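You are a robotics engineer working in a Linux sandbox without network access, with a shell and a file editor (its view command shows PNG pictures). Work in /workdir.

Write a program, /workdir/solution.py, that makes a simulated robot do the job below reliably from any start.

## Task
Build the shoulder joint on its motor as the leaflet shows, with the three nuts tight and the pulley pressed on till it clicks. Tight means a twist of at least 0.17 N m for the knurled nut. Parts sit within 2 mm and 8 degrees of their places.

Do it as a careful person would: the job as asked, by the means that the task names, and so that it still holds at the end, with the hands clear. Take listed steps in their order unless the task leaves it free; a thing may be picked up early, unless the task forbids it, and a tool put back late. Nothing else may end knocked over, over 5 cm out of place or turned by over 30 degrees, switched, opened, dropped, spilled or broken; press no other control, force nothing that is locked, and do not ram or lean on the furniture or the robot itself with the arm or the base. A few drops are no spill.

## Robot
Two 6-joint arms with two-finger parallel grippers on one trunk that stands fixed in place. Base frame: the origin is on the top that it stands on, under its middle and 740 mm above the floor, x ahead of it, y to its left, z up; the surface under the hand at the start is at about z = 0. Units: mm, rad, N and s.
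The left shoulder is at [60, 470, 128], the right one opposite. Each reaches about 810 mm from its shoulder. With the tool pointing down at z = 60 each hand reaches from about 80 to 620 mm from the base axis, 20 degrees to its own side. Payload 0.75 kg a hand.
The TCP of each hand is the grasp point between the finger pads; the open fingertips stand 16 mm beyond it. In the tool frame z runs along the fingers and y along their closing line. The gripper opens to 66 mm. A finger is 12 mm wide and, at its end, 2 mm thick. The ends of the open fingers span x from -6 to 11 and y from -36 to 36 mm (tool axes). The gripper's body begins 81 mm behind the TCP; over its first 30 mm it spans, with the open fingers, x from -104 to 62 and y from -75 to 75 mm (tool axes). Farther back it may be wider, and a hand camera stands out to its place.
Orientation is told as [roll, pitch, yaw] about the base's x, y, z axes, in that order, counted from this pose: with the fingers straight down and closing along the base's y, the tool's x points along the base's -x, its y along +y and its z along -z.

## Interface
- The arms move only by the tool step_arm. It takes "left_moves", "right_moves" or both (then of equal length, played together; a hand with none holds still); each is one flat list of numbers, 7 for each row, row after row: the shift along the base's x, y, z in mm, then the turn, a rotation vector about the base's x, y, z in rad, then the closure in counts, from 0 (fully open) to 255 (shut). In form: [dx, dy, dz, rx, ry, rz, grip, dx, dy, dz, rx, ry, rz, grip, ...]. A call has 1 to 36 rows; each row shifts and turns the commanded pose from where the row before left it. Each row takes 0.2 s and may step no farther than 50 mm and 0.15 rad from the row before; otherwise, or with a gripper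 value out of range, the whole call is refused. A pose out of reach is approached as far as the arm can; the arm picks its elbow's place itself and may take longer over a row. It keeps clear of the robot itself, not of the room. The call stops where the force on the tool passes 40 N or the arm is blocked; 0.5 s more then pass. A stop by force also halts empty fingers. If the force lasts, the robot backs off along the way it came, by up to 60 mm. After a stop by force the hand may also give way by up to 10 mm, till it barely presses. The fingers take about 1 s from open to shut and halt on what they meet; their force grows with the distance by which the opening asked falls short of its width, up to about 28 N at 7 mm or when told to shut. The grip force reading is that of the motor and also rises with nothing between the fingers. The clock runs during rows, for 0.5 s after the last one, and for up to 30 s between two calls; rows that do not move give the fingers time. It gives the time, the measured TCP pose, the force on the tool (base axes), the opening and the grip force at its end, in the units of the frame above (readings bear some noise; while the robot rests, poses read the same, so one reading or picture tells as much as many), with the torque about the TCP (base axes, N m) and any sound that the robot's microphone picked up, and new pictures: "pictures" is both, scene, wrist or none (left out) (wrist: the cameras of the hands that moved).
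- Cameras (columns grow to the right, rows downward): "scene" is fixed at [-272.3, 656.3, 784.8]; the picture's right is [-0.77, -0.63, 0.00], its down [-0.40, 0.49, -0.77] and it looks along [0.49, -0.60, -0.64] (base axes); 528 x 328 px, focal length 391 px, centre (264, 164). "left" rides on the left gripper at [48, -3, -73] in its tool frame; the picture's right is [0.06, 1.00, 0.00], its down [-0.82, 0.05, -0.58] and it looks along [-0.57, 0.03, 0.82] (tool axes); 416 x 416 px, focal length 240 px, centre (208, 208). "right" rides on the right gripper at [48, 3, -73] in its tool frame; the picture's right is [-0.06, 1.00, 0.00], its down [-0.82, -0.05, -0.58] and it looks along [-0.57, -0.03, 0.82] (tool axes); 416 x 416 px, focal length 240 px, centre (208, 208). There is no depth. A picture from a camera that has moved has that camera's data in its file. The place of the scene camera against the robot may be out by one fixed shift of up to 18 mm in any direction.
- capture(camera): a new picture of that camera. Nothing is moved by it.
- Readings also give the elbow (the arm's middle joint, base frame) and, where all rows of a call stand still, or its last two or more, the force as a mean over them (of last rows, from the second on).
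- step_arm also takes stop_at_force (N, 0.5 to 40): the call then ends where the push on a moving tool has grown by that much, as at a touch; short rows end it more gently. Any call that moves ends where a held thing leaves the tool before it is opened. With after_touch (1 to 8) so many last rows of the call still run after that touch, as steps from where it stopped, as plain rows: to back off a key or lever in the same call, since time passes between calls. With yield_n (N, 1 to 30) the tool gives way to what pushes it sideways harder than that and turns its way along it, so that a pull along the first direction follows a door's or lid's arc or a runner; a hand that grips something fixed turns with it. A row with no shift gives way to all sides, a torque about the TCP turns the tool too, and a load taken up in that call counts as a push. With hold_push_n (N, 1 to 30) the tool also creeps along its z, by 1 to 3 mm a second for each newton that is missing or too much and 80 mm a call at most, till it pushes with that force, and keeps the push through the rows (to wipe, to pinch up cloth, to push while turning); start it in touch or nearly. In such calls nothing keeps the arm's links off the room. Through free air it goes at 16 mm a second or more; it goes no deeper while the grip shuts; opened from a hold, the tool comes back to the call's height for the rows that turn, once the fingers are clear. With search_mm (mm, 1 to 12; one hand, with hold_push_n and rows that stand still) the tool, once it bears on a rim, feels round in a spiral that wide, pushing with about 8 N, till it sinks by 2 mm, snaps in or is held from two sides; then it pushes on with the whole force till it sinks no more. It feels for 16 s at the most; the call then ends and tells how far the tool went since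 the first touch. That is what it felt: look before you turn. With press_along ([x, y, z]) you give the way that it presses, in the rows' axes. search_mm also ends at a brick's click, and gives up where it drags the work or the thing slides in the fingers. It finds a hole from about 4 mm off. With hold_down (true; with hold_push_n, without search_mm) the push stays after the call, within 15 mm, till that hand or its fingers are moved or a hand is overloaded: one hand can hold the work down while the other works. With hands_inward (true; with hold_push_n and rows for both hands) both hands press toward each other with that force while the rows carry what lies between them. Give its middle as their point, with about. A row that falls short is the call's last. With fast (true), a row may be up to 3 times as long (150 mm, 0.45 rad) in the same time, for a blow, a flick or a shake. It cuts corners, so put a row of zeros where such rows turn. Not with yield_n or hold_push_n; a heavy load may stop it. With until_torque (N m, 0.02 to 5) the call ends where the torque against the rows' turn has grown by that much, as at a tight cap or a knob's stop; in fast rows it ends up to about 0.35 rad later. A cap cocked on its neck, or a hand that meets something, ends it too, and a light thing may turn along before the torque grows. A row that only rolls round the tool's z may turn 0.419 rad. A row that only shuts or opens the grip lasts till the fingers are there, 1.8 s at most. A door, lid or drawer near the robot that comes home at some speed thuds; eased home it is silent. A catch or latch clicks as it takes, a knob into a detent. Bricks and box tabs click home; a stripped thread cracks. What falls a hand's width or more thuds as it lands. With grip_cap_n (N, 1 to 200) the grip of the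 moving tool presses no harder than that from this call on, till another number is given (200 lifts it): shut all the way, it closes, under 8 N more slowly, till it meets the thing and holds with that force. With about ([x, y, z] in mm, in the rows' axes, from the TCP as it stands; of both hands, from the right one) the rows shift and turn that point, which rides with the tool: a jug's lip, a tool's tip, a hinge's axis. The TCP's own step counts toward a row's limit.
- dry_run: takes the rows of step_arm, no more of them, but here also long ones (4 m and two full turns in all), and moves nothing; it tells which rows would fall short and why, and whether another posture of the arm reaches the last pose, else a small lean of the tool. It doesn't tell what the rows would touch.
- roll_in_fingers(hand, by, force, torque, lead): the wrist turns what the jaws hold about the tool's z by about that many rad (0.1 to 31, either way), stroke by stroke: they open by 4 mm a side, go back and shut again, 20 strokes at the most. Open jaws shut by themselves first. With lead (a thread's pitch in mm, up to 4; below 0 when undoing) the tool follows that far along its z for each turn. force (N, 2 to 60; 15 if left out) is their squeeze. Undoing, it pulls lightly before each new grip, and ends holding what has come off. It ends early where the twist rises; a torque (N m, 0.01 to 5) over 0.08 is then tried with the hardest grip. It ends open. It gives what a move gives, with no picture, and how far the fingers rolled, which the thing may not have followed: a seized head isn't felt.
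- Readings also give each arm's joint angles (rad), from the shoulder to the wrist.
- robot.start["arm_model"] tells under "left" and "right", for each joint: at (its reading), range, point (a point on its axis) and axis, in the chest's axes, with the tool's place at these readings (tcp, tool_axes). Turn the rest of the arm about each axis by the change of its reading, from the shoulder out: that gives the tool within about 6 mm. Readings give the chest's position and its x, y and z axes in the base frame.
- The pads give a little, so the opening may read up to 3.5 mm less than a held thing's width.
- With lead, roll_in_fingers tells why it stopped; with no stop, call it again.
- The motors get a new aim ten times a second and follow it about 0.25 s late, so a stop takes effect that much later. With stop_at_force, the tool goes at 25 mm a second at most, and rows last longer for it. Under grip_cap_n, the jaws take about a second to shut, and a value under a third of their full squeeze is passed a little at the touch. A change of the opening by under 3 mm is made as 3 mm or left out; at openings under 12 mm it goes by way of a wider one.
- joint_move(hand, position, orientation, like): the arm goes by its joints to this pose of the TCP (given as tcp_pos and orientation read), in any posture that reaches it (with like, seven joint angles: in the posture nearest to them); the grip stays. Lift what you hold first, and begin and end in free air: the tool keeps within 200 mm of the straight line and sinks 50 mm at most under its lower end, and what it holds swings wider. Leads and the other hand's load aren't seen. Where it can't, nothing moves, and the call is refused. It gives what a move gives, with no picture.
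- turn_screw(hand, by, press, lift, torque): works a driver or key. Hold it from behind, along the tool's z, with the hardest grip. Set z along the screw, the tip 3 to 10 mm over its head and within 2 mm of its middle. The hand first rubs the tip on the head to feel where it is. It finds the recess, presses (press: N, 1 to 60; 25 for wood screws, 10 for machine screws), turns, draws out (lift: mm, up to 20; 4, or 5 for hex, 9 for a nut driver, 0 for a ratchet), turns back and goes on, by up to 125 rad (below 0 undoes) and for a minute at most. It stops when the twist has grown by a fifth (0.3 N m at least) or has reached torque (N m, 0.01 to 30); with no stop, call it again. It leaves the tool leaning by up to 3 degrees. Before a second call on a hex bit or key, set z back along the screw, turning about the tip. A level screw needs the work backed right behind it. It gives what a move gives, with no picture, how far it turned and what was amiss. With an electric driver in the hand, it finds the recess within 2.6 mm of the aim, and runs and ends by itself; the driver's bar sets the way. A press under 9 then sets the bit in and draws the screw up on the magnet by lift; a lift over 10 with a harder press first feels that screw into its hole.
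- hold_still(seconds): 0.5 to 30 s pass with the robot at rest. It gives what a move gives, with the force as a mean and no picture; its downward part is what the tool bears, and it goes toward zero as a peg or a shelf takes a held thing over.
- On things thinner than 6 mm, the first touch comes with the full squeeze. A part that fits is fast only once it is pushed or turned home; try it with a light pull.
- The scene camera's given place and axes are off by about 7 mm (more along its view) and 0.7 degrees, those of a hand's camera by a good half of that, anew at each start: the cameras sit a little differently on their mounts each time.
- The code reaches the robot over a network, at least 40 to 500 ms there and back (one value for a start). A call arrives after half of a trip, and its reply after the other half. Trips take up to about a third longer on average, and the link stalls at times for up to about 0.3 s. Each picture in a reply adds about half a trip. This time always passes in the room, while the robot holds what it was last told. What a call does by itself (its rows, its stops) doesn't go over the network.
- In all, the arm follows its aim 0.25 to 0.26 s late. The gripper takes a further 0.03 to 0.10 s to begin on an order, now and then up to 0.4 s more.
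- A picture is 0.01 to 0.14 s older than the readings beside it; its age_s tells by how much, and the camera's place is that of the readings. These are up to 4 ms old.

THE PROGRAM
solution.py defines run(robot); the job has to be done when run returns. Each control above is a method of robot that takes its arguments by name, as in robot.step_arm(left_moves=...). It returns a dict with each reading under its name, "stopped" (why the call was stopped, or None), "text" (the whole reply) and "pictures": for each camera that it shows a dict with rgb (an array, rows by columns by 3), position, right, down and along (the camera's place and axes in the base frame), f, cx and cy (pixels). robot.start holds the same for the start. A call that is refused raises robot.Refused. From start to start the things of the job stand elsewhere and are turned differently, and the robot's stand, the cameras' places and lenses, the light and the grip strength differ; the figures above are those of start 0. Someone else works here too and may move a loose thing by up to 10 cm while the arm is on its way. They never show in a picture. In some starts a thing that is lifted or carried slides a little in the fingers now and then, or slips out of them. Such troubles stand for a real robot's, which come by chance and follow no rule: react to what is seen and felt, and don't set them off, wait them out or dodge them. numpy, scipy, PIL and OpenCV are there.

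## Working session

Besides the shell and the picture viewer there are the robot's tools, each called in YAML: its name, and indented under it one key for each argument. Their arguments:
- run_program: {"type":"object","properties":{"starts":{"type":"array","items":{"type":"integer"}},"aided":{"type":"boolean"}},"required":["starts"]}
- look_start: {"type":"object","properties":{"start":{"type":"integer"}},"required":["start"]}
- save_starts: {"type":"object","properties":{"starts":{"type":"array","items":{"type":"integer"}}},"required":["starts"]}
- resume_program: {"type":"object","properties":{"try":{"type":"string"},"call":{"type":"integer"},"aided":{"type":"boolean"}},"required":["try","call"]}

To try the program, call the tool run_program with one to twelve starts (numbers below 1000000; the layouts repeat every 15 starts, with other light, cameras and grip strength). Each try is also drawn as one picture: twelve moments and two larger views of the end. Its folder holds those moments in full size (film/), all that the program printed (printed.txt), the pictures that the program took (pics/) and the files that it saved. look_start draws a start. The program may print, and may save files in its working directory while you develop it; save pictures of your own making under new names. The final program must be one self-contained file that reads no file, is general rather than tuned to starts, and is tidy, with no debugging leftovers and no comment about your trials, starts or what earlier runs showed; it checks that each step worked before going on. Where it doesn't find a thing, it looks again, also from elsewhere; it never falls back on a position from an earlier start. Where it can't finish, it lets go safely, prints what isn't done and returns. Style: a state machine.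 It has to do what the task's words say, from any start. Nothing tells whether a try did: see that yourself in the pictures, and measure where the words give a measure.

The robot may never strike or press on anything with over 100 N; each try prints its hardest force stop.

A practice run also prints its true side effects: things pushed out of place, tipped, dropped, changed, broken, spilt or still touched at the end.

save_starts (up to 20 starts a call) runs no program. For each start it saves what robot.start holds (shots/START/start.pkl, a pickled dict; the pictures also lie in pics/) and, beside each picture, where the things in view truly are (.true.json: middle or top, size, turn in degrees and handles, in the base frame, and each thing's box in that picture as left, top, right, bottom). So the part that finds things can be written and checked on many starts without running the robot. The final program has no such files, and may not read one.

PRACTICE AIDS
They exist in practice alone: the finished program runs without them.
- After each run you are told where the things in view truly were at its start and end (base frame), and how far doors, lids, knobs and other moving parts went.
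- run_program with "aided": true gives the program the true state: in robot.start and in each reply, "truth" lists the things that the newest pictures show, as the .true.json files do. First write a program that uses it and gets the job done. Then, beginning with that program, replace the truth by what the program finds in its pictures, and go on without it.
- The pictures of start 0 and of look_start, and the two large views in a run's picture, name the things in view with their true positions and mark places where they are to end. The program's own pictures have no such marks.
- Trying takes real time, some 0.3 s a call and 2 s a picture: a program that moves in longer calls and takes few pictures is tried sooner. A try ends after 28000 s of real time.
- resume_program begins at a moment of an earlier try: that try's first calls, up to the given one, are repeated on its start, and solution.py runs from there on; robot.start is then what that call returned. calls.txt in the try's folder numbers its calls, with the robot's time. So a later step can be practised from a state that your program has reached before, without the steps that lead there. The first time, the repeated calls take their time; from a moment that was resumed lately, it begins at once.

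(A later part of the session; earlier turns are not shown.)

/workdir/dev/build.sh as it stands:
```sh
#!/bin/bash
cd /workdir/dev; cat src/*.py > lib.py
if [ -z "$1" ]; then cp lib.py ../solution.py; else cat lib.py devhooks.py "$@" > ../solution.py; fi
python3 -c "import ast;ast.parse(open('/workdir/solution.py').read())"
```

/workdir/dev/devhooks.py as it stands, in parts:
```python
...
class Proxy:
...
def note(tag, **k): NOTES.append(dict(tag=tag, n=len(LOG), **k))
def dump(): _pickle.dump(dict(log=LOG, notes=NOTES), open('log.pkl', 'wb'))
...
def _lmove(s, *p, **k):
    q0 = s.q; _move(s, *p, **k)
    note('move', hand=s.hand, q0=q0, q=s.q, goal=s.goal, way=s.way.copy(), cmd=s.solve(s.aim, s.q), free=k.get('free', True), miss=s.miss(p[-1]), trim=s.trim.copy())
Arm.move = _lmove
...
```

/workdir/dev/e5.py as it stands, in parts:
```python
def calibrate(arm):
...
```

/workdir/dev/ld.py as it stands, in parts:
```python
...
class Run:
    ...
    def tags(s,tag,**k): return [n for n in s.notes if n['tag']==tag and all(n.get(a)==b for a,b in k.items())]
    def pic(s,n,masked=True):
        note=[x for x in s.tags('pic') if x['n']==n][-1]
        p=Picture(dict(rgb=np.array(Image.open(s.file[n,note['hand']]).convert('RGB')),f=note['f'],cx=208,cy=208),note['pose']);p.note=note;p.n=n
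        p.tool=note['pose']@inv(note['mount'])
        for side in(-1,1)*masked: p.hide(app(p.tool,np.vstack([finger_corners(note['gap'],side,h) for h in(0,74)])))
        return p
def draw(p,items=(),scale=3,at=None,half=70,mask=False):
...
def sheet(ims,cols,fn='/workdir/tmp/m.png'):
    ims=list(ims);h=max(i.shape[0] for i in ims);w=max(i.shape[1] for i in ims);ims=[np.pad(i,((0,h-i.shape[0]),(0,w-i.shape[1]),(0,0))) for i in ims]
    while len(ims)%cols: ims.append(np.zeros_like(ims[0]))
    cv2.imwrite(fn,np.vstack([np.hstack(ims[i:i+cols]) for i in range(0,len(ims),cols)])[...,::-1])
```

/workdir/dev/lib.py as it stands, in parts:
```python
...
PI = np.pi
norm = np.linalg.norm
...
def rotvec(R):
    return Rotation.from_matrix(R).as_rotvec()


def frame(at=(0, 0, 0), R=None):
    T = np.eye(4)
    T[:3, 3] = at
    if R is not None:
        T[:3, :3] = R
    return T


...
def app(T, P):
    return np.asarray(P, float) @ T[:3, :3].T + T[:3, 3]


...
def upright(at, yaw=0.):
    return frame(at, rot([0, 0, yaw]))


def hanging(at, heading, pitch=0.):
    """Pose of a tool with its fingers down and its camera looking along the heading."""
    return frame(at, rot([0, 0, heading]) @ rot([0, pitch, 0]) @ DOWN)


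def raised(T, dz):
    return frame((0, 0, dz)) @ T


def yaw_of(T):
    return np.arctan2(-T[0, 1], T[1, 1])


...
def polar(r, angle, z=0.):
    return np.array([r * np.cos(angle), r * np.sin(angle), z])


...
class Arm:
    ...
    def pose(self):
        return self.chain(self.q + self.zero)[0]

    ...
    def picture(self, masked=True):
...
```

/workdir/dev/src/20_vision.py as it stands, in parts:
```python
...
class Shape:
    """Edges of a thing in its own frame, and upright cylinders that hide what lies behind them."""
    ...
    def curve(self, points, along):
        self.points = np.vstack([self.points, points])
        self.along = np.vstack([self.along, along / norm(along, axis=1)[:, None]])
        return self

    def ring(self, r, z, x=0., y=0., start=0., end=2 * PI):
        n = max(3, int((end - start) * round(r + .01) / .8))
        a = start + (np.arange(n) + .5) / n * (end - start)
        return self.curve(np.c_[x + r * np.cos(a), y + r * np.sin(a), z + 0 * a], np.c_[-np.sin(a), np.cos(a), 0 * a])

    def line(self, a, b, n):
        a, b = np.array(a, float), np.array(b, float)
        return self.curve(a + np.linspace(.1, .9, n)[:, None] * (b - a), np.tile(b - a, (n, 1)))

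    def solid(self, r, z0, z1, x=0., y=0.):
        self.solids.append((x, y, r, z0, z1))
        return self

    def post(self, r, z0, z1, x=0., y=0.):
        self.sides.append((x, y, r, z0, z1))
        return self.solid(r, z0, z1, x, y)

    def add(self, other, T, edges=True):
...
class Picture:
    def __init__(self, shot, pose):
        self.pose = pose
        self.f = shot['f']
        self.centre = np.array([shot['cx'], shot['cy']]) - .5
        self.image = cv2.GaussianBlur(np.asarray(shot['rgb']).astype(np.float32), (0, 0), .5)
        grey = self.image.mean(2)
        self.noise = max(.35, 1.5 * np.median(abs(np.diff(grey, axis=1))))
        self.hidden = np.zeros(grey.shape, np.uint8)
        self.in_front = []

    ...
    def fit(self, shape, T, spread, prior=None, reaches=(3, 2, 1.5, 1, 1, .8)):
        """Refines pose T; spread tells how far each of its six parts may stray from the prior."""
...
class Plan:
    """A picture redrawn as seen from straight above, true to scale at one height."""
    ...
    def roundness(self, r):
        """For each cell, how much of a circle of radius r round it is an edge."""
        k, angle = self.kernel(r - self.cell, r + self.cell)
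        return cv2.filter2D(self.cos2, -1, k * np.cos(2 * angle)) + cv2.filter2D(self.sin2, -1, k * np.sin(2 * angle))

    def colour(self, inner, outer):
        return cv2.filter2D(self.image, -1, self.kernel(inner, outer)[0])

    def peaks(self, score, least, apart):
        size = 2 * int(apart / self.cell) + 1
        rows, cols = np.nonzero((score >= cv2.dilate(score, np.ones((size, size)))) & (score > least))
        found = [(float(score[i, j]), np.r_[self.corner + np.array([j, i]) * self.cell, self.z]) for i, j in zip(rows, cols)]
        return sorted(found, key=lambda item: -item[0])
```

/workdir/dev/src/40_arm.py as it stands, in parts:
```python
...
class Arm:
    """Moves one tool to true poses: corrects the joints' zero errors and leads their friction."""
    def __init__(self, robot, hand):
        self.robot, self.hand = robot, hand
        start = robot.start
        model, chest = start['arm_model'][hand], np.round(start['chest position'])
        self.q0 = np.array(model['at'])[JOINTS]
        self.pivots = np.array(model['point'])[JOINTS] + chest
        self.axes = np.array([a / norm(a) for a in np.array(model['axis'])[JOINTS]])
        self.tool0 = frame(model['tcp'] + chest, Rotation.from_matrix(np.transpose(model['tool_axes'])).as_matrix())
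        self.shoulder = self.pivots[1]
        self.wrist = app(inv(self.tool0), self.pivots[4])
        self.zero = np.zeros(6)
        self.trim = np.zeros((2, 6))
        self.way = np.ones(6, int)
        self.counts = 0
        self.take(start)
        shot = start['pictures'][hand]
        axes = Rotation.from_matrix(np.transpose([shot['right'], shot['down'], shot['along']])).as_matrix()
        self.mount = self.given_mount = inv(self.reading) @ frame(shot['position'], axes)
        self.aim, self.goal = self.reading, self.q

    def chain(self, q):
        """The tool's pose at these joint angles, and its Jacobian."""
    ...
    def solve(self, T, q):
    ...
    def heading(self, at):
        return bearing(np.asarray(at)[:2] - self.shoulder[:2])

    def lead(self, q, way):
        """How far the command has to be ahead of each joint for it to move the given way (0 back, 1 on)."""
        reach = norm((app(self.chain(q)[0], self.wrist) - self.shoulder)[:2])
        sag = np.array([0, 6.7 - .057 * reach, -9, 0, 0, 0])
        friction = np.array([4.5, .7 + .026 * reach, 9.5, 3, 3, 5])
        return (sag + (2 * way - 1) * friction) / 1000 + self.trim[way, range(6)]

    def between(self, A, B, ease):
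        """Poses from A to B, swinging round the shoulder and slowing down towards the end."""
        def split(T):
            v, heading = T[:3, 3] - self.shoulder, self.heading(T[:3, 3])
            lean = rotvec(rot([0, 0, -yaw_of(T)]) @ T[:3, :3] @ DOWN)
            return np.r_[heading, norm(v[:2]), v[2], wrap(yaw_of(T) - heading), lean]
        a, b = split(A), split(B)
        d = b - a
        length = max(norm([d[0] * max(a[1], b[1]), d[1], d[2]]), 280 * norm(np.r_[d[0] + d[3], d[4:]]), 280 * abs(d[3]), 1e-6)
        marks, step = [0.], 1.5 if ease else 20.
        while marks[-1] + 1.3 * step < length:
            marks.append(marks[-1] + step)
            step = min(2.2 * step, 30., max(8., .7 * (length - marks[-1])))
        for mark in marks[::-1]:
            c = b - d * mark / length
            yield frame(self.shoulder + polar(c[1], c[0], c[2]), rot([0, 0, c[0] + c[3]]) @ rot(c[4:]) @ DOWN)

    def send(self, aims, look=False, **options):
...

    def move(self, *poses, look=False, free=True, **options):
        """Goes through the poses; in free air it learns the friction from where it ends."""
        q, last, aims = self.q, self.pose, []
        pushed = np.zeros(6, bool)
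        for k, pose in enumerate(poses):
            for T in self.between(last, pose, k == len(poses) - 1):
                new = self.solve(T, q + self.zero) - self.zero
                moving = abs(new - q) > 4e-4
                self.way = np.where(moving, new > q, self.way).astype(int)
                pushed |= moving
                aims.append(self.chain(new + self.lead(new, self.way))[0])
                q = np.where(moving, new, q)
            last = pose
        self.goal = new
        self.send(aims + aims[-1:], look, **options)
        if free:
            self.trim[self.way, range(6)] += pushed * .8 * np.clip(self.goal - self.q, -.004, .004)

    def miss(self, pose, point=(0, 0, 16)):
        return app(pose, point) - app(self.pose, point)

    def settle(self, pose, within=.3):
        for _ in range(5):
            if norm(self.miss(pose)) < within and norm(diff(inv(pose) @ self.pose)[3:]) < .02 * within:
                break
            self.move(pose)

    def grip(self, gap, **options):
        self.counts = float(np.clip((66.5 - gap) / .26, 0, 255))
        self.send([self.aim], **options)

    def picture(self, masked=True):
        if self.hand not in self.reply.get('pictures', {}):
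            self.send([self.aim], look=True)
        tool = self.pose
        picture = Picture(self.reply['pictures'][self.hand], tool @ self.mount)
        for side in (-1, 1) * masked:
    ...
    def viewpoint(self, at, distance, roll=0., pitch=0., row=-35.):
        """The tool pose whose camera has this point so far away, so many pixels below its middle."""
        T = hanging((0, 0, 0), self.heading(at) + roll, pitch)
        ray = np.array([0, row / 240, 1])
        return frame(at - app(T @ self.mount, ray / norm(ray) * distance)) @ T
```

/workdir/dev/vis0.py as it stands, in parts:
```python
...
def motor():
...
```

View /workdir/start0/pics/000_scene.png

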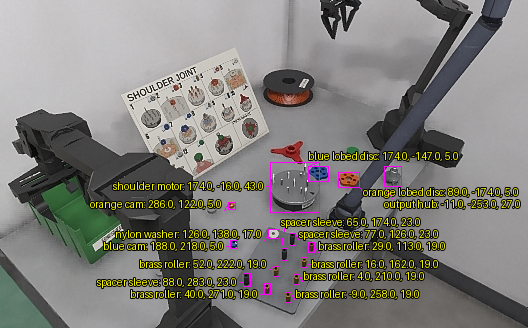

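```bash
cd /workdir; ls start0 start0/pics shots/0 shots/0/pics runs/007_start0 runs/007_start0/pics; cat shots/0/pics/*scene*.true.json | head -c 5000; cat dev/e8.py; cat dev/t8.py
```

```text
runs/007_start0:
calls.txt
film
film.png
log.pkl
pics
printed.txt
solution.py

runs/007_start0/pics:
000_left.json
000_left.png
000_right.json
000_right.png
000_scene.json
000_scene.png
003_left.json
003_left.png
006_left.json
006_left.png
008_left.json
008_left.png
009_left.json
009_left.png
011_left.json
011_left.png
012_left.json
012_left.png
014_left.json
014_left.png
015_left.json
015_left.png
017_left.json
017_left.png
018_left.json
018_left.png
020_left.json
020_left.png
021_left.json
021_left.png
023_left.json
023_left.png
024_left.json
024_left.png
026_left.json
026_left.png
027_left.json
027_left.png
029_left.json
029_left.png
030_left.json
030_left.png
038_left.json
038_left.png
039_left.json
039_left.png
041_left.json
041_left.png
043_left.json
043_left.png
044_left.json
044_left.png
052_left.json
052_left.png
053_left.json
053_left.png
055_left.json
055_left.png
056_left.json
056_left.png
058_left.json
058_left.png
065_left.json
065_left.png
066_left.json
066_left.png
068_left.json
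068_left.png
069_left.json
069_left.png
071_left.json
071_left.png
078_left.json
078_left.png
079_left.json
079_left.png
080_left.json
080_left.png
082_left.json
082_left.png
083_left.json
083_left.png
094_right.json
094_right.png
096_right.json
096_right.png
098_right.json
098_right.png
099_right.json
099_right.png
101_right.json
101_right.png
102_right.json
102_right.png
103_right.json
103_right.png
105_right.json
105_right.png
106_right.json
106_right.png
107_right.json
107_right.png
109_right.json
109_right.png
110_right.json
110_right.png
111_right.json
111_right.png
112_right.json
112_right.png
114_right.json
114_right.png
115_right.json
115_right.png
116_right.json
116_right.png
118_right.json
118_right.png
124_right.json
124_right.png
125_right.json
125_right.png
127_right.json
127_right.png
128_right.json
128_right.png
129_right.json
129_right.png
136_right.json
136_right.png
137_right.json
137_right.png
138_right.json
138_right.png
140_right.json
140_right.png
141_right.json
141_right.png

shots/0:
pics
start.pkl

shots/0/pics:
000_left.json
000_left.png
000_left.true.json
000_right.json
000_right.png
000_right.true.json
000_scene.json
000_scene.png
000_scene.true.json

start0:
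pics

start0/pics:
000_left.json
000_left.png
000_right.json
000_right.png
000_scene.json
000_scene.png
{"time_s": 0.0, "things": [{"name": "shoulder motor", "centre": [174.0, -16.0, 43.0], "size": [136.0, 136.0, 85.0], "yaw": -85.0, "tilt": 0, "foot_top_z": [0.0, 85.0], "box": [270, 162, 319, 212]}, {"name": "brass roller", "centre": [-9.0, 258.0, 19.0], "size": [13.0, 12.0, 21.0], "yaw": -76.0, "tilt": 0, "foot_top_z": [8.0, 29.0], "box": [285, 292, 291, 302]}, {"name": "brass roller", "centre": [4.0, 210.0, 19.0], "size": [13.0, 12.0, 21.0], "yaw": -76.0, "tilt": 0, "foot_top_z": [8.0, 29.0], "box": [293, 274, 299, 284]}, {"name": "brass roller", "centre": [16.0, 162.0, 19.0], "size": [13.0, 12.0, 21.0], "yaw": -76.0, "tilt": 0, "foot_top_z": [8.0, 29.0], "box": [301, 257, 307, 267]}, {"name": "brass roller", "centre": [29.0, 113.0, 19.0], "size": [13.0, 12.0, 21.0], "yaw": -76.0, "tilt": 0, "foot_top_z": [8.0, 29.0], "box": [308, 242, 314, 252]}, {"name": "brass roller", "centre": [40.0, 271.0, 19.0], "size": [13.0, 12.0, 21.0], "yaw": -76.0, "tilt": 0, "foot_top_z": [8.0, 29.0], "box": [264, 283, 270, 294]}, {"name": "brass roller", "centre": [52.0, 222.0, 19.0], "size": [13.0, 12.0, 21.0], "yaw": -76.0, "tilt": 0, "foot_top_z": [8.0, 29.0], "box": [273, 266, 279, 276]}, {"name": "spacer sleeve", "centre": [65.0, 174.0, 23.0], "size": [14.0, 13.0, 29.0], "yaw": -76.0, "tilt": 0, "foot_top_z": [8.0, 37.0], "box": [281, 248, 287, 260]}, {"name": "spacer sleeve", "centre": [77.0, 126.0, 23.0], "size": [14.0, 13.0, 29.0], "yaw": -76.0, "tilt": 0, "foot_top_z": [8.0, 37.0], "box": [289, 233, 295, 245]}, {"name": "spacer sleeve", "centre": [88.0, 283.0, 23.0], "size": [14.0, 13.0, 29.0], "yaw": -76.0, "tilt": 0, "foot_top_z": [8.0, 37.0], "box": [243, 273, 250, 286]}, {"name":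 "nylon washer", "centre": [126.0, 138.0, 17.0], "size": [27.0, 26.0, 3.0], "yaw": -76.0, "tilt": 0, "foot_top_z": [16.0, 19.0], "box": [268, 229, 279, 238]}, {"name": "orange cam", "centre": [286.0, 122.0, 5.0], "size": [19.0, 19.0, 9.0], "yaw": -99.0, "tilt": 0, "foot_top_z": [0.0, 9.0], "box": [228, 202, 235, 209]}, {"name": "orange lobed disc", "centre": [89.0, -174.0, 5.0], "size": [58.0, 59.0, 9.0], "yaw": -96.0, "tilt": 0, "foot_top_z": [0.0, 9.0], "box": [338, 172, 359, 187]}, {"name": "blue cam", "centre": [188.0, 218.0, 5.0], "size": [19.0, 19.0, 9.0], "yaw": -83.0, "tilt": 0, "foot_top_z": [0.0, 9.0], "box": [230, 240, 237, 248]}, {"name": "blue lobed disc", "centre": [174.0, -147.0, 5.0], "size": [58.0, 59.0, 9.0], "yaw": -102.0, "tilt": 0, "foot_top_z": [0.0, 9.0], "box": [308, 166, 328, 181]}, {"name": "output hub", "centre": [-11.0, -253.0, 27.0], "size": [46.0, 44.0, 54.0], "yaw": -86.0, "tilt": 0, "foot_top_z": [0.0, 54.0], "box": [384, 166, 401, 186]}]}
def run(robot):
    robot = Proxy(robot)
    try:
        arm = Arm(robot, 'left'); T = hanging((170, 30, 150), -1.3)
        arm.take(robot.joint_move(hand='left', position=T[:3, 3].tolist(), orientation=[0., 0., -1.3])); arm.aim = T
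        rad = polar(1, arm.heading(T[:3, 3])); up = np.array([0, 0, 1.]); Z = np.zeros(3)
        def centre():
            arm.send([arm.chain(arm.q + (arm.lead(arm.q, np.ones(6, int)) + arm.lead(arm.q, np.zeros(6, int))) / 2)[0]])
        def seq(tag, shift, turn, n, rows=1, **k):
            centre(); base = arm.aim
            for i in range(n):
                if rows == 1: aims = [frame(base[:3, 3] + shift * (i % 2), rot(turn * (i % 2)) @ base[:3, :3])]
                else: aims = [frame(base[:3, 3] + shift * (j % 2), rot(turn * (j % 2)) @ base[:3, :3]) for j in range(1, rows + 1)]
                arm.send(aims + aims[-1:] * 4, **k); r = arm.reply
                note('s', name=tag, q=arm.q, cmd=arm.solve(arm.aim, arm.q), F=np.r_[r['left_ft_force'], r['left_ft_torque']], p=arm.reading[:3, 3])
        seq('zero', Z, Z, 10)
        for s in (.02, .1, .3, 1.): seq('r%g' % s, rad * s, Z, 12)
        seq('r.1 x6', rad * .1, Z, 12, 6); seq('r1 x2', rad, Z, 12, 2); seq('z3 x2', up * 3, Z, 12, 2)
        for s in (.0005, .003): seq('roll%g' % s, Z, up * s, 12)
    finally:
        dump()
from ld import *
import sys
X=[]
for run in sys.argv[1:]:
  for d in glob.glob(f'../runs/{run}*'):
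    R=Run(d.split('/')[-1]);s=int(d.split('start')[1])%15
    class Rb: start=pickle.load(open(f'../shots/{s}/start.pkl','rb'))
    A={h:Arm(Rb,h) for h in('left','right')}
    for n in R.tags('move'):
        if not n['free']: continue
        a=A[n['hand']];T,J=a.chain(n['q']);w=app(T,a.wrist);r=norm((w-a.shoulder)[:2]);el=a.pivots[2]
        lever=-J[2]  # horizontal levers
        X.append(np.r_[(n['cmd']-n['q'])*1e3,(n['q']-n['q0'])*1e3,2*n['way']-1,r,lever[2]-lever[4],lever[4],norm(n['goal']-n['q0']),s,n['hand']=='left'])
X=np.array(X);print(len(X))
for j in range(6):
    ok=(abs(X[:,6+j])>15)&(np.sign(X[:,6+j])==X[:,12+j]);Y=X[ok];d=Y[:,12+j];r=Y[:,18]/100;f=Y[:,19]/100;l=Y[:,20]/100;o=np.ones(len(Y))
    F=np.array({1:[o,d,r,d*r,l],2:[o,d,f,d*f,l,r],4:[o,d,l,r]}.get(j,[o,d,r])).T
    c=np.linalg.lstsq(F,Y[:,j],rcond=None)[0];e=Y[:,j]-F@c
    print(j,len(Y),c,'sd %.1f'%e.std(),'by run',[(int(s),int(h),round(float((e*d)[m].mean()),1),round(float(e[m].mean()),1)) for s in set(Y[:,22]) for h in(0,1) for m in[(Y[:,22]==s)&(Y[:,23]==h)] if m.any()])
```

```bash
cd /workdir/dev; cat > f1.py <<'E'
from ld import *
R=Run('007_start0')
ims=[]
for n in R.tags('survey'):
    p=R.pic(n['n']);ims.append(draw(p,scale=1))
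sheet(ims,4)
E
./build.sh e8.py; python3 f1.py
```

```text
(no output)
```

View /workdir/tmp/m.png

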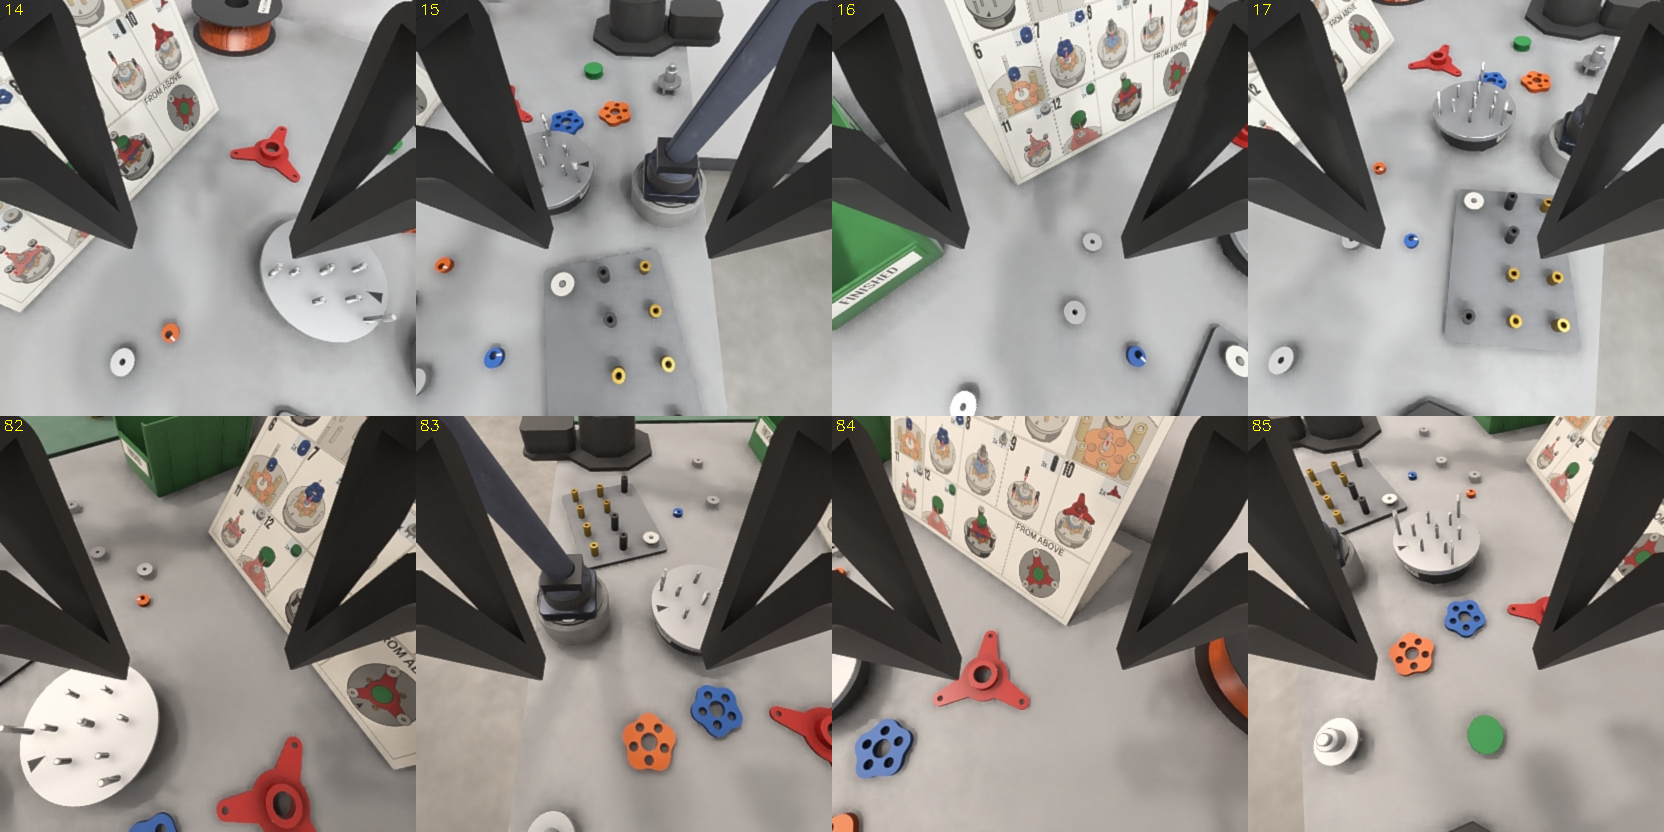

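```bash
cd /workdir/dev; cat >> src/30_models.py <<'E'


def tube_shape(r, height, bore):
    return Shape().post(r, 0, height).ring(r, 0).ring(r, height).ring(bore, height)


def cam_shape(throw):
    """Origin on the bore's axis; the bore's flat and the white mark face -y."""
    flat = np.arccos(2.9 / 4.2)
    shape = Shape().post(9.47, 0, 8.5, throw).ring(9.47, 0, throw).ring(9.47, 8.5, throw)
    shape.ring(4.2, 8.5, start=flat - PI / 2, end=1.5 * PI - flat)
    for side in (-1, 1):
        shape.line((side * 3, -2.9, 8.5), (side * 1.4, -2.9, 8.5), 2)
        shape.line((side * 1.1, -3.6, 8.7), (side * 1.1, -8.7, 8.7), 10)
    return shape


def disc_shape(holes):
    """A valley faces +x; the first of the five holes lies at the given angle."""
    t = np.arange(220) * 2 * PI / 220
    along = 1j * (35 * np.exp(1j * t) - 15 * np.exp(6j * t))
    rim = 35 * np.exp(1j * t) - 2.5 * np.exp(6j * t) + 6.76j * along / abs(along)
    shape = Shape().curve(np.c_[rim.real, rim.imag, 9 + 0 * t], np.c_[along.real, along.imag, 0 * t])
    for k in range(5):
        shape.ring(5.2, 9, *polar(18.05, holes + k * 2 * PI / 5)[:2])
        shape.solid(9, 0, 9, *polar(20.5, (2 * k + 1) * PI / 5)[:2])
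    return shape.ring(9.6, 9).solid(25, 0, 9)


def hub_shape():
    """One of the five pins under the flange lies on +x."""
    shape = Shape().post(22.9, 19, 23).ring(22.9, 19).ring(22.9, 23)
    shape.post(10.9, 23, 43).ring(10.9, 23).ring(9.9, 44).post(5.85, 44, 52.5).ring(5.85, 44).ring(4.85, 53.5)
    for k in range(5):
        x, y, _ = polar(18, k * 2 * PI / 5)
        shape.post(2.4, .5, 19, x, y)
    return shape


def cover_shape():
    """One of the three arms lies on +x."""
    shape = Shape().post(17.5, 5, 17).ring(17.5, 17).ring(11.2, 17).solid(29.5, 0, 5)
    for k in range(3):
        arm = Shape().ring(3.4, 5, 58).ring(9, 5, 58, 0, -1.4, 1.4).ring(29.5, 5, start=.55, end=2 * PI / 3 - .55)
        arm.line((26, 14, 5), (59.5, 8.9, 5), 30).line((26, -14, 5), (59.5, -8.9, 5), 30)
        shape.add(arm.solid(9, 0, 5, 58).solid(11, 0, 5, 45).solid(13, 0, 5, 32), upright((0, 0, 0), k * 2 * PI / 3))
    return shape


def pulley_shape():
    return Shape().post(20, 0, 16).ring(20, 16)


class Kind:
    """A kind of part. Its origin is the lowest point of its axis."""

    def __init__(self, name, hand, shape, hues, rings, paint, height, rest=0., period=0., middle=0.):
        self.name, self.hand, self.shape = name, hand, shape
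        self.hues = hues          # range of its hue in degrees, or None if it is grey
        self.rings = rings        # (height, radii) of the circles by which it is spotted
        self.paint = paint        # radii between which its colour shows at that height
        self.height, self.rest = height, rest
        self.period = period      # the turn after which it looks the same; 0 if it is round
        self.middle = np.array([middle, 0, 0])


ORANGE, BLUE = (11, 34), (190, 250)
ORANGE_CAM = Kind('orange cam', 'left', cam_shape(2.5), ORANGE, (8.5, [9.5]), (6, 8.5), 8.5, period=2 * PI, middle=2.5)
BLUE_CAM = Kind('blue cam', 'left', cam_shape(-2.5), BLUE, (8.5, [9.5]), (6, 8.5), 8.5, period=2 * PI, middle=-2.5)
ROLLER = Kind('roller', 'left', tube_shape(6.4, 21, 3.25), (30, 65), (21, [6.4, 3.25]), (4, 5.7), 21, rest=8)
SLEEVE = Kind('sleeve', 'left', tube_shape(6.95, 29, 3.3), None, (29, [6.95, 3.3]), (4, 6), 29, rest=8)
WASHER = Kind('washer', 'left', tube_shape(13.6, 2.5, 4.4), None, (2.5, [13.6, 4.4]), (6, 12), 2.5, rest=16)
NUT = Kind('nut', 'left', tube_shape(12.5, 13, 3), None, (13, [12.5, 3]), (5, 11), 13)
ORANGE_DISC = Kind('orange disc', 'right', disc_shape(0), ORANGE, (9, [9.6]), (11, 13), 9, period=2 * PI / 5)
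BLUE_DISC = Kind('blue disc', 'right', disc_shape(PI / 5), BLUE, (9, [9.6]), (11, 13), 9, period=2 * PI / 5)
HUB = Kind('hub', 'right', hub_shape(), None, (23, [22.9]), (13, 21), 53.5)
COVER = Kind('cover', 'right', cover_shape(), (-15, 12), (17, [17.5, 11.2]), (12.5, 16), 17, period=2 * PI / 3)
PULLEY = Kind('pulley', 'right', pulley_shape(), (90, 170), (16, [20]), (0, 17), 16)
KINDS = [ORANGE_CAM, BLUE_CAM, ROLLER, SLEEVE, WASHER, NUT, ORANGE_DISC, BLUE_DISC, HUB, COVER, PULLEY]
E
cat > src/60_find.py <<'E'


# ---------------------------------------------------------------- finding loose parts

def coloured(kind, rgb, white):
    """Which of these colours a part of this kind can have."""
    hue, saturation, value = np.moveaxis(cv2.cvtColor((rgb / white).astype(np.float32), cv2.COLOR_RGB2HSV), -1, 0)
    if kind.hues is None:
        return (saturation < .25) & ((value < .7) if kind is SLEEVE else (value > .5))
    low, high = kind.hues
    return ((hue - low) % 360 < high - low) & (saturation > .3)


def fit_standing(picture, kind, at):
    """Fits a part that stands with its middle near this point, however it is turned."""
    spread = (4, 4, .7, .003, .003, .5)
    turns = np.arange(0, kind.period, .35) if kind.period else [0]
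    fits = []
    for turn in turns:
        T = upright((at[0], at[1], kind.rest), turn) @ frame(-kind.middle)
        fits.append(picture.fit(kind.shape, T, spread, reaches=(3, 2, 1.5)))
    T = max(fits, key=lambda fit: fit.score).pose
    return picture.fit(kind.shape, T, spread, upright((*T[:2, 3], kind.rest), yaw_of(T)), (1.5, 1, .8))


def spot(picture, kind, near, half, most=8):
    """The parts of one kind that stand within half of a point, as far as this picture shows them."""
    level, radii = kind.rings
    plan = Plan(picture, kind.rest + level, near, half + 30, .8)
    score = np.mean([plan.roundness(r) for r in radii], 0) * coloured(kind, plan.colour(*kind.paint), picture.white)
    return [(s, fit_standing(picture, kind, at)) for s, at in plan.peaks(score, .25, 12)[:most]]
E
python3 - <<'E'
import re
s=open('/workdir/dev/src/20_vision.py').read()
s=s.replace("""        self.hidden = np.zeros(grey.shape, np.uint8)
""","""        pale = (np.ptp(self.image, axis=2) < .25 * grey) & (grey > np.percentile(grey, 40))
        self.white = np.median(self.image[pale], axis=0) if pale.any() else np.full(3, grey.mean() + 1)
        self.hidden = np.zeros(grey.shape, np.uint8)
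""")
open('/workdir/dev/src/20_vision.py','w').write(s)
E
./build.sh e8.py; cat > f2.py <<'E'
from ld import *
import sys
R=Run(sys.argv[1])
ims=[]
for n in R.tags('survey'):
    p=R.pic(n['n']);items=[];print('pic',n['n'],p.white,p.noise);t=time.time()
    c=p.pose[:3,3];near=c[:2]+p.pose[:2,2]*100
    for k in KINDS:
        if k.hand!=n['hand']: continue
        fs=spot(p,k,near,220)
        if fs: print('  ',k.name,[(round(s,2),round(f.score,2),f.count,*map(int,f.pose[:2,3])) for s,f in fs])
        items+=[(k.shape,f.pose) for s,f in fs if f.score>.45]
    print(time.time()-t)
    ims.append(draw(p,items,scale=2))
sheet(ims[:4],2)
E
python3 f2.py 007_start0
```

```text
pic 14 [189.02 189.19 189.11] 0.9907894
   orange cam [(0.95, 0.84, 153, 296, 125), (0.37, 0.45, 163, 518, -53)]
   roller [(0.27, 0.35, 137, 482, -176)]
   sleeve [(0.38, 0.56, 156, 470, -61), (0.36, 0.33, 157, 435, -135), (0.34, 0.44, 151, 494, -35), (0.32, 0.39, 150, 443, -26), (0.31, 0.73, 53, 485, -14), (0.29, 0.37, 139, 533, 117), (0.28, 0.34, 157, 508, -53), (0.27, 0.56, 162, 501, -163)]
   washer [(0.69, 0.49, 195, 322, 170), (0.39, 0.5, 199, 472, 142), (0.38, 0.49, 200, 456, -143), (0.36, 0.27, 199, 506, 132), (0.35, 0.5, 199, 473, 157), (0.33, 0.21, 189, 289, 119), (0.33, 0.36, 147, 181, -38), (0.32, 0.34, 153, 501, 171)]
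   nut [(0.98, 0.79, 185, 322, 171), (0.38, 0.29, 199, 510, 132), (0.37, 0.47, 202, 504, -83), (0.36, 0.42, 198, 486, 141), (0.35, 0.22, 176, 208, -11), (0.35, 0.44, 197, 484, 163), (0.34, 0.2, 193, 175, -36), (0.34, 0.4, 154, 508, 172)]
1.443640947341919
pic 15 [175.1 174.2 172.7] 0.99365616
   orange cam [(0.92, 0.87, 167, 296, 125)]
   blue cam [(0.93, 0.91, 163, 198, 215)]
   roller [(0.98, 0.87, 99, 61, 222), (0.97, 0.86, 104, 13, 210), (0.96, 0.86, 101, 25, 162), (0.95, 0.84, 108, 38, 113)]
   sleeve [(0.87, 0.85, 123, 87, 126), (0.84, 0.8, 107, 74, 174), (0.39, 0.36, 149, 126, -28), (0.39, 0.25, 71, 10, 246), (0.38, 0.49, 113, 21, 203), (0.34, 0.32, 142, 36, 23), (0.33, 0.29, 150, -15, -12), (0.32, 0.37, 143, -18, 23)]
   washer [(0.98, 0.96, 195, 135, 138), (0.6, 0.3, 191, 26, 160), (0.59, 0.33, 194, 38, 108), (0.58, 0.23, 188, 62, 221), (0.58, 0.27, 194, 87, 120), (0.57, 0.24, 191, 13, 208), (0.56, 0.17, 186, 76, 174), (0.36, 0.25, 198, 189, 221)]
   nut [(0.73, 0.56, 184, 138, 137), (0.67, 0.24, 184, 37, 109), (0.63, 0.25, 182, 89, 120), (0.62, 0.27, 176, 24, 160), (0.6, 0.29, 170, 61, 224), (0.6, 0.24, 167, 75, 172), (0.56, 0.26, 177, 10, 211), (0.45, 0.35, 202, 214, -103)]
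1.2638707160949707
pic 16 [192.71 192.93 191.92] 1.0196743
   blue cam [(0.87, 0.91, 160, 197, 215)]
   sleeve [(0.49, 0.43, 157, 476, 72), (0.35, 0.34, 160, 493, 44), (0.32, 0.3, 160, 528, 94)]
   washer [(0.75, 0.74, 156, 134, 138), (0.66, 0.5, 198, 319, 171), (0.61, 0.53, 192, 270, 243), (0.48, 0.47, 200, 558, 73), (0.47, 0.58, 125, 268, 386), (0.39, 0.29, 195, 202, 224), (0.32, 0.55, 200, 470, 153), (0.3, 0.3, 199, 434, 391)]
   nut [(0.95, 0.74, 176, 269, 244), (0.94, 0.76, 190, 321, 170), (0.77, 0.7, 135, 269, 386), (0.5, 0.41, 161, 133, 135), (0.4, 0.21, 187, 193, 222), (0.38, 0.49, 199, 475, 154), (0.35, 0.41, 202, 498, 45), (0.32, 0.25, 201, 493, 91)]
1.1145753860473633
pic 17 [193.73 193.48 192.99] 1.0096893
   orange cam [(0.88, 0.83, 168, 295, 125)]
   blue cam [(0.88, 0.86, 161, 197, 216)]
   roller [(0.97, 0.88, 115, 0, 259), (0.97, 0.86, 106, 48, 272), (0.94, 0.85, 110, 61, 223), (0.93, 0.86, 116, 13, 211), (0.38, 0.86, 58, 38, 114)]
   sleeve [(0.85, 0.83, 135, 74, 174), (0.85, 0.81, 143, 86, 127), (0.81, 0.75, 107, 97, 284), (0.44, 0.29, 141, 88, 142), (0.4, 0.33, 129, 13, 262), (0.36, 0.22, 133, 28, 214), (0.34, 0.33, 118, 58, 269), (0.32, 0.24, 145, 51, 125)]
   washer [(0.98, 0.89, 199, 135, 139), (0.63, 0.4, 199, 267, 387), (0.61, 0.33, 195, 61, 218), (0.59, 0.31, 193, 49, 269), (0.58, 0.2, 186, 95, 282), (0.55, 0.28, 198, 9, 209), (0.54, 0.24, 196, -2, 255), (0.44, 0.32, 198, 196, 219)]
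   nut [(0.96, 0.69, 195, 270, 386), (0.88, 0.44, 194, 136, 134), (0.67, 0.3, 185, 59, 218), (0.62, 0.24, 181, 45, 269), (0.62, 0.29, 166, 96, 282), (0.51, 0.26, 187, -4, 256), (0.5, 0.2, 190, 8, 205), (0.41, 0.22, 191, 71, 163)]
1.247058391571045
pic 82 [166.1  158.57 151.23] 1.0122986
   orange disc [(0.66, 0.19, 493, 475, -167)]
   blue disc [(0.38, 0.19, 264, 189, -134)]
   hub [(0.42, 0.28, 482, 452, -168), (0.41, 0.27, 482, 465, -149), (0.38, 0.4, 524, 456, 146), (0.37, 0.32, 520, 478, 83), (0.35, 0.21, 500, 305, 152), (0.3, 0.23, 388, 431, -208), (0.3, 0.37, 534, 503, 152), (0.29, 0.35, 516, 459, 103)]
   cover [(0.93, 0.52, 524, 298, -184), (0.66, 0.31, 698, 468, -165), (0.35, 0.31, 700, 456, 69), (0.34, 0.16, 515, 255, -160), (0.33, 0.12, 690, 335, -155)]
1.253566026687622
pic 83 [175.12 166.98 159.79] 0.994297
   orange disc [(0.98, 0.9, 493, 87, -178), (0.43, 0.26, 493, 96, -161), (0.42, 0.25, 493, 67, -177)]
   blue disc [(0.96, 0.9, 493, 173, -148), (0.57, 0.25, 493, 150, -148), (0.57, 0.2, 493, 190, -160), (0.56, 0.22, 493, 167, -169), (0.56, 0.22, 481, 162, -130), (0.55, 0.23, 493, 187, -133)]
   hub [(0.35, 0.73, 129, -13, -254), (0.34, 0.32, 507, 112, 108), (0.32, 0.21, 480, 28, -43), (0.29, 0.28, 486, -29, 10), (0.29, 0.25, 516, 47, 100), (0.28, 0.33, 513, 93, 110), (0.28, 0.33, 510, 34, 89), (0.28, 0.21, 494, 55, 50)]
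   cover [(0.37, 0.17, 652, 246, -162), (0.3, 0.36, 311, 290, -183)]
1.3555097579956055
pic 84 [188.21 180.02 173.01] 0.99531555
   orange disc [(0.68, 0.31, 493, 467, -144), (0.46, 0.41, 493, 470, -18), (0.45, 0.19, 429, 467, -437), (0.34, 0.2, 180, 106, -177), (0.31, 0.16, 417, 477, -404), (0.3, 0.17, 317, 436, -458), (0.28, 0.17, 445, 442, -441), (0.28, 0.18, 368, 500, -411)]
   blue disc [(0.97, 0.85, 493, 171, -150), (0.55, 0.24, 493, 189, -163), (0.54, 0.21, 493, 188, -136), (0.53, 0.23, 493, 166, -171), (0.51, 0.2, 473, 161, -131), (0.49, 0.19, 493, 150, -154)]
   hub [(0.43, 0.27, 501, 473, -154), (0.38, 0.42, 519, 455, -39), (0.38, 0.35, 483, 447, -164), (0.37, 0.47, 523, 556, -148), (0.33, 0.3, 536, 508, -36), (0.33, 0.25, 476, 435, -206), (0.32, 0.27, 501, 505, -184), (0.32, 0.29, 503, 484, -132)]
   cover [(0.89, 0.52, 673, 297, -185), (0.48, 0.3, 700, 462, -150), (0.36, 0.15, 686, 300, -236), (0.32, 0.15, 600, 333, -163)]
1.5548145771026611
pic 85 [192.28 183.73 175.98] 0.96648216
   orange disc [(0.97, 0.87, 493, 86, -179), (0.47, 0.28, 493, 97, -200), (0.46, 0.27, 493, 94, -162), (0.44, 0.3, 493, 105, -182), (0.43, 0.29, 459, 67, -177), (0.42, 0.31, 493, 79, -197)]
   blue disc [(0.93, 0.84, 493, 171, -149), (0.6, 0.33, 493, 167, -170), (0.57, 0.28, 493, 149, -153), (0.56, 0.26, 493, 190, -163), (0.55, 0.25, 493, 187, -134), (0.55, 0.25, 493, 164, -128)]
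   hub [(0.97, 0.81, 481, -14, -255), (0.47, 0.32, 480, 0, -268), (0.33, 0.22, 501, 164, -55), (0.3, 0.3, 506, 198, -46), (0.27, 0.14, 440, 147, -306)]
   cover [(0.27, 0.21, 591, 248, -170)]
   pulley [(0.95, 0.8, 163, 139, -301)]
1.3223183155059814
```

```bash
cd /workdir/dev; python3 - <<'E'
s=open('src/40_arm.py').read()
s=s.replace("""        self.trim = np.zeros((2, 6))
        self.way = np.ones(6, int)
""","""        self.trim = np.zeros((2, 6))
        self.way = np.zeros(6)
""")
a=s.index("    def lead(");b=s.index("    def between(")
s=s[:a]+'''    def lead(self, q, way):
        """The aim that takes each joint to q going the given way (1 or -1), or that leaves it there (0)."""
        reach = norm((app(self.chain(q)[0], self.wrist) - self.shoulder)[:2])
        sag = np.array([0, 6.7 - .057 * reach, -9, 0, 0, 0]) / 1000 + self.trim[0]
        friction = np.array([4.5, .7 + .026 * reach, 9, 3, 3, 5]) / 1000 + self.trim[1]
        return self.chain(q + sag + way * friction)[0]

    def learn(self, goal, way, gain):
        short = abs(way) * np.clip(goal - self.q, -.005, .005)
        self.trim += [gain * short, .4 * gain * short * way]

'''+s[b:]
a=s.index("    def move(");b=s.index("    def grip(")
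s=s[:a]+'''    def move(self, *poses, look=False, free=True, **options):
        """Goes through the poses; in free air it learns the friction from where it ends."""
        q, last, aims, way = self.q, self.pose, [], np.zeros(6)
        for k, pose in enumerate(poses):
            for T in self.between(last, pose, k == len(poses) - 1):
                new = self.solve(T, q + self.zero) - self.zero
                moving = abs(new - q) > 4e-4
                way, q = np.where(moving, np.sign(new - q), way), np.where(moving, new, q)
                aims.append(self.lead(q, way))
            last = pose
        self.send(aims + aims[-1:], look, **options)
        if free:
            self.learn(q, way, .25)

    def miss(self, pose, point=(0, 0, 16)):
        return app(pose, point) - app(self.pose, point)

    def settle(self, pose, point, within, turn=1.):
        """Brings a point of the tool to its place with the four joints that move most finely."""
        fine = [1, 3, 4, 5]
        for _ in range(12):
            now, jacobian = self.chain(self.q + self.zero)
            miss = np.r_[self.miss(pose, point), rotvec(pose[:3, :3] @ now[:3, :3].T)[2]]
            if norm(miss[:2]) < within and abs(miss[2]) < .8 and abs(miss[3]) < turn:
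                return True
            lever = now[:3, :3] @ point
            A = np.vstack([jacobian[:3] + np.cross(jacobian[3:].T, lever).T, jacobian[5]])[:, fine]
            step = np.zeros(6)
            step[fine] = np.linalg.solve(A, miss * [1, 1, abs(miss[2]) > .6, abs(miss[3]) > .6 * turn])
            way = np.sign(step) * (abs(step) > [1, 4e-4, 1, 2e-3 * within, 2e-3 * within, .5 * turn])
            goal = self.q + step * abs(way)
            self.send([self.lead(goal, way)] * 2)
            self.learn(goal, way, .25)
        return False

'''+s[b:]
s=s.replace("self.aim, self.goal = self.reading, self.q","self.aim = self.reading").replace("        self.way = np.zeros(6)\n","")
open('src/40_arm.py','w').write(s)
s=open('devhooks.py').read()
s=s.replace("goal=s.goal, way=s.way.copy(), ","")
open('devhooks.py','w').write(s)
s=open('src/60_find.py').read()
a=s.index("def spot(")
s=s[:a]+'''def spot(picture, kind, near, half):
    """The parts of one kind that stand within half of a point, as far as this picture shows them."""
    level, radii = kind.rings
    plan = Plan(picture, kind.rest + level, near, half + 30, .8)
    score = np.mean([plan.roundness(r) for r in radii], 0) * coloured(kind, plan.colour(*kind.paint), picture.white)
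    fits = [fit_standing(picture, kind, at) for _, at in plan.peaks(score, .65, 12)[:8]]
    return [fit for fit in fits if fit.score > (.45 if kind is COVER else .62)]
'''
open('src/60_find.py','w').write(s)
e=open('e5.py').read()
open('cal.py','w').write(e[:e.index('def run(')])
E
cat > e9.py <<'E'
def run(robot):
    robot = Proxy(robot)
    try:
        for hand, kinds in (('right', [COVER, PULLEY, BLUE_DISC, HUB]), ('left', [NUT, WASHER])):
            arm = Arm(robot, hand); motor = calibrate(arm); side = np.sign(arm.shoulder[1]); known = {}
            for at in ((270, 90), (60, 170), (290, 280), (110, 290)):
                at = np.array([at[0], side * at[1], 0.])
                arm.move(arm.viewpoint(at, 310, 0, .12, -110), look=True); p = arm.picture(); note('survey', hand=hand)
                for k in kinds: known.setdefault(k, []).extend(spot(p, k, at, 200))
            for k in kinds:
                if not known[k]: print('no', k.name); continue
                c = known[k]
                f = min(c, key=lambda f: f.pose[0, 3]) if k is NUT else max(c, key=lambda f: f.score)
                at = app(f.pose, (0, 0, k.height * (.4 if k is HUB else 1)))
                views = ((135, 0, 0), (120, .7, 0), (120, -.7, 0), (118, 0, .45), (125, 0, 0))
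                if k is HUB: views = ((150, 0, 0), (150, .6, 0), (150, -.6, 0), (170, 0, -.25), (170, 0, -.45), (170, .5, -.45))
                for i, (dist, roll, pitch) in enumerate(views):
                    if k is COVER: dist += 20
                    if k is HUB and pitch:
                        T = hanging((0, 0, 0), arm.heading(at) + roll, 0); T = arm.viewpoint(at, dist, roll, 0, 60 if pitch < -.3 else 20); T = raised(T, max(0, 85 - T[2, 3]))
                    else:
                        T = arm.viewpoint(at, dist, roll, pitch, -50)
                        if norm(at[:2]) < 170 and pitch: continue
                        T = raised(T, max(0, (70 if norm(T[:2, 3] - motor[:2, 3]) > 120 else 110) - T[2, 3]) if hand == 'left' else 0)
                    try:
                        if i == 0: arm.move(raised(arm.pose, max(0, 170 - arm.pose[2, 3])), raised(T, 170 - T[2, 3]), T, look=True)
                        else: arm.move(T, look=True)
                    except Trouble as e: print(k.name, i, e); continue
                    arm.picture(); note('close', hand=hand, name=k.name, at=f.pose[:3, 3])
            T = hanging((*motor[:2, 3], 130), arm.heading(motor[:3, 3]))
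            arm.move(raised(arm.pose, 170 - arm.pose[2, 3]), raised(T, 40), T); out = []
            for i in range(8):
                G = frame((np.cos(i) * 5, np.sin(i) * 5, 0)) @ T; arm.move(raised(G, 10), G); m = norm(arm.miss(G)[:2]); n = robot.n
                ok = arm.settle(G, np.array([4, 0, 25.]), .25, .006); n = robot.n - n; p0 = app(arm.pose, (4, 0, 25))
                way = np.array([0, 1., 0, 0, 0, 0]); q = arm.q + way * .012; want = app(arm.chain(q + arm.zero)[0], (4, 0, 25)); arm.send([arm.lead(q, way)] * 2)
                d = app(arm.pose, (4, 0, 25)) - want
                out.append((round(float(m), 1), n, round(float(norm(d[:2])), 2), round(float(d[2]), 1)))
            print(out, arm.trim * 1000)
            arm.move(raised(arm.pose, 200 - arm.pose[2, 3]), hanging((280, side * 380, 230), -side * .4))
    finally:
        dump()
E
./build.sh cal.py e9.py
```

```text
(no output)
```

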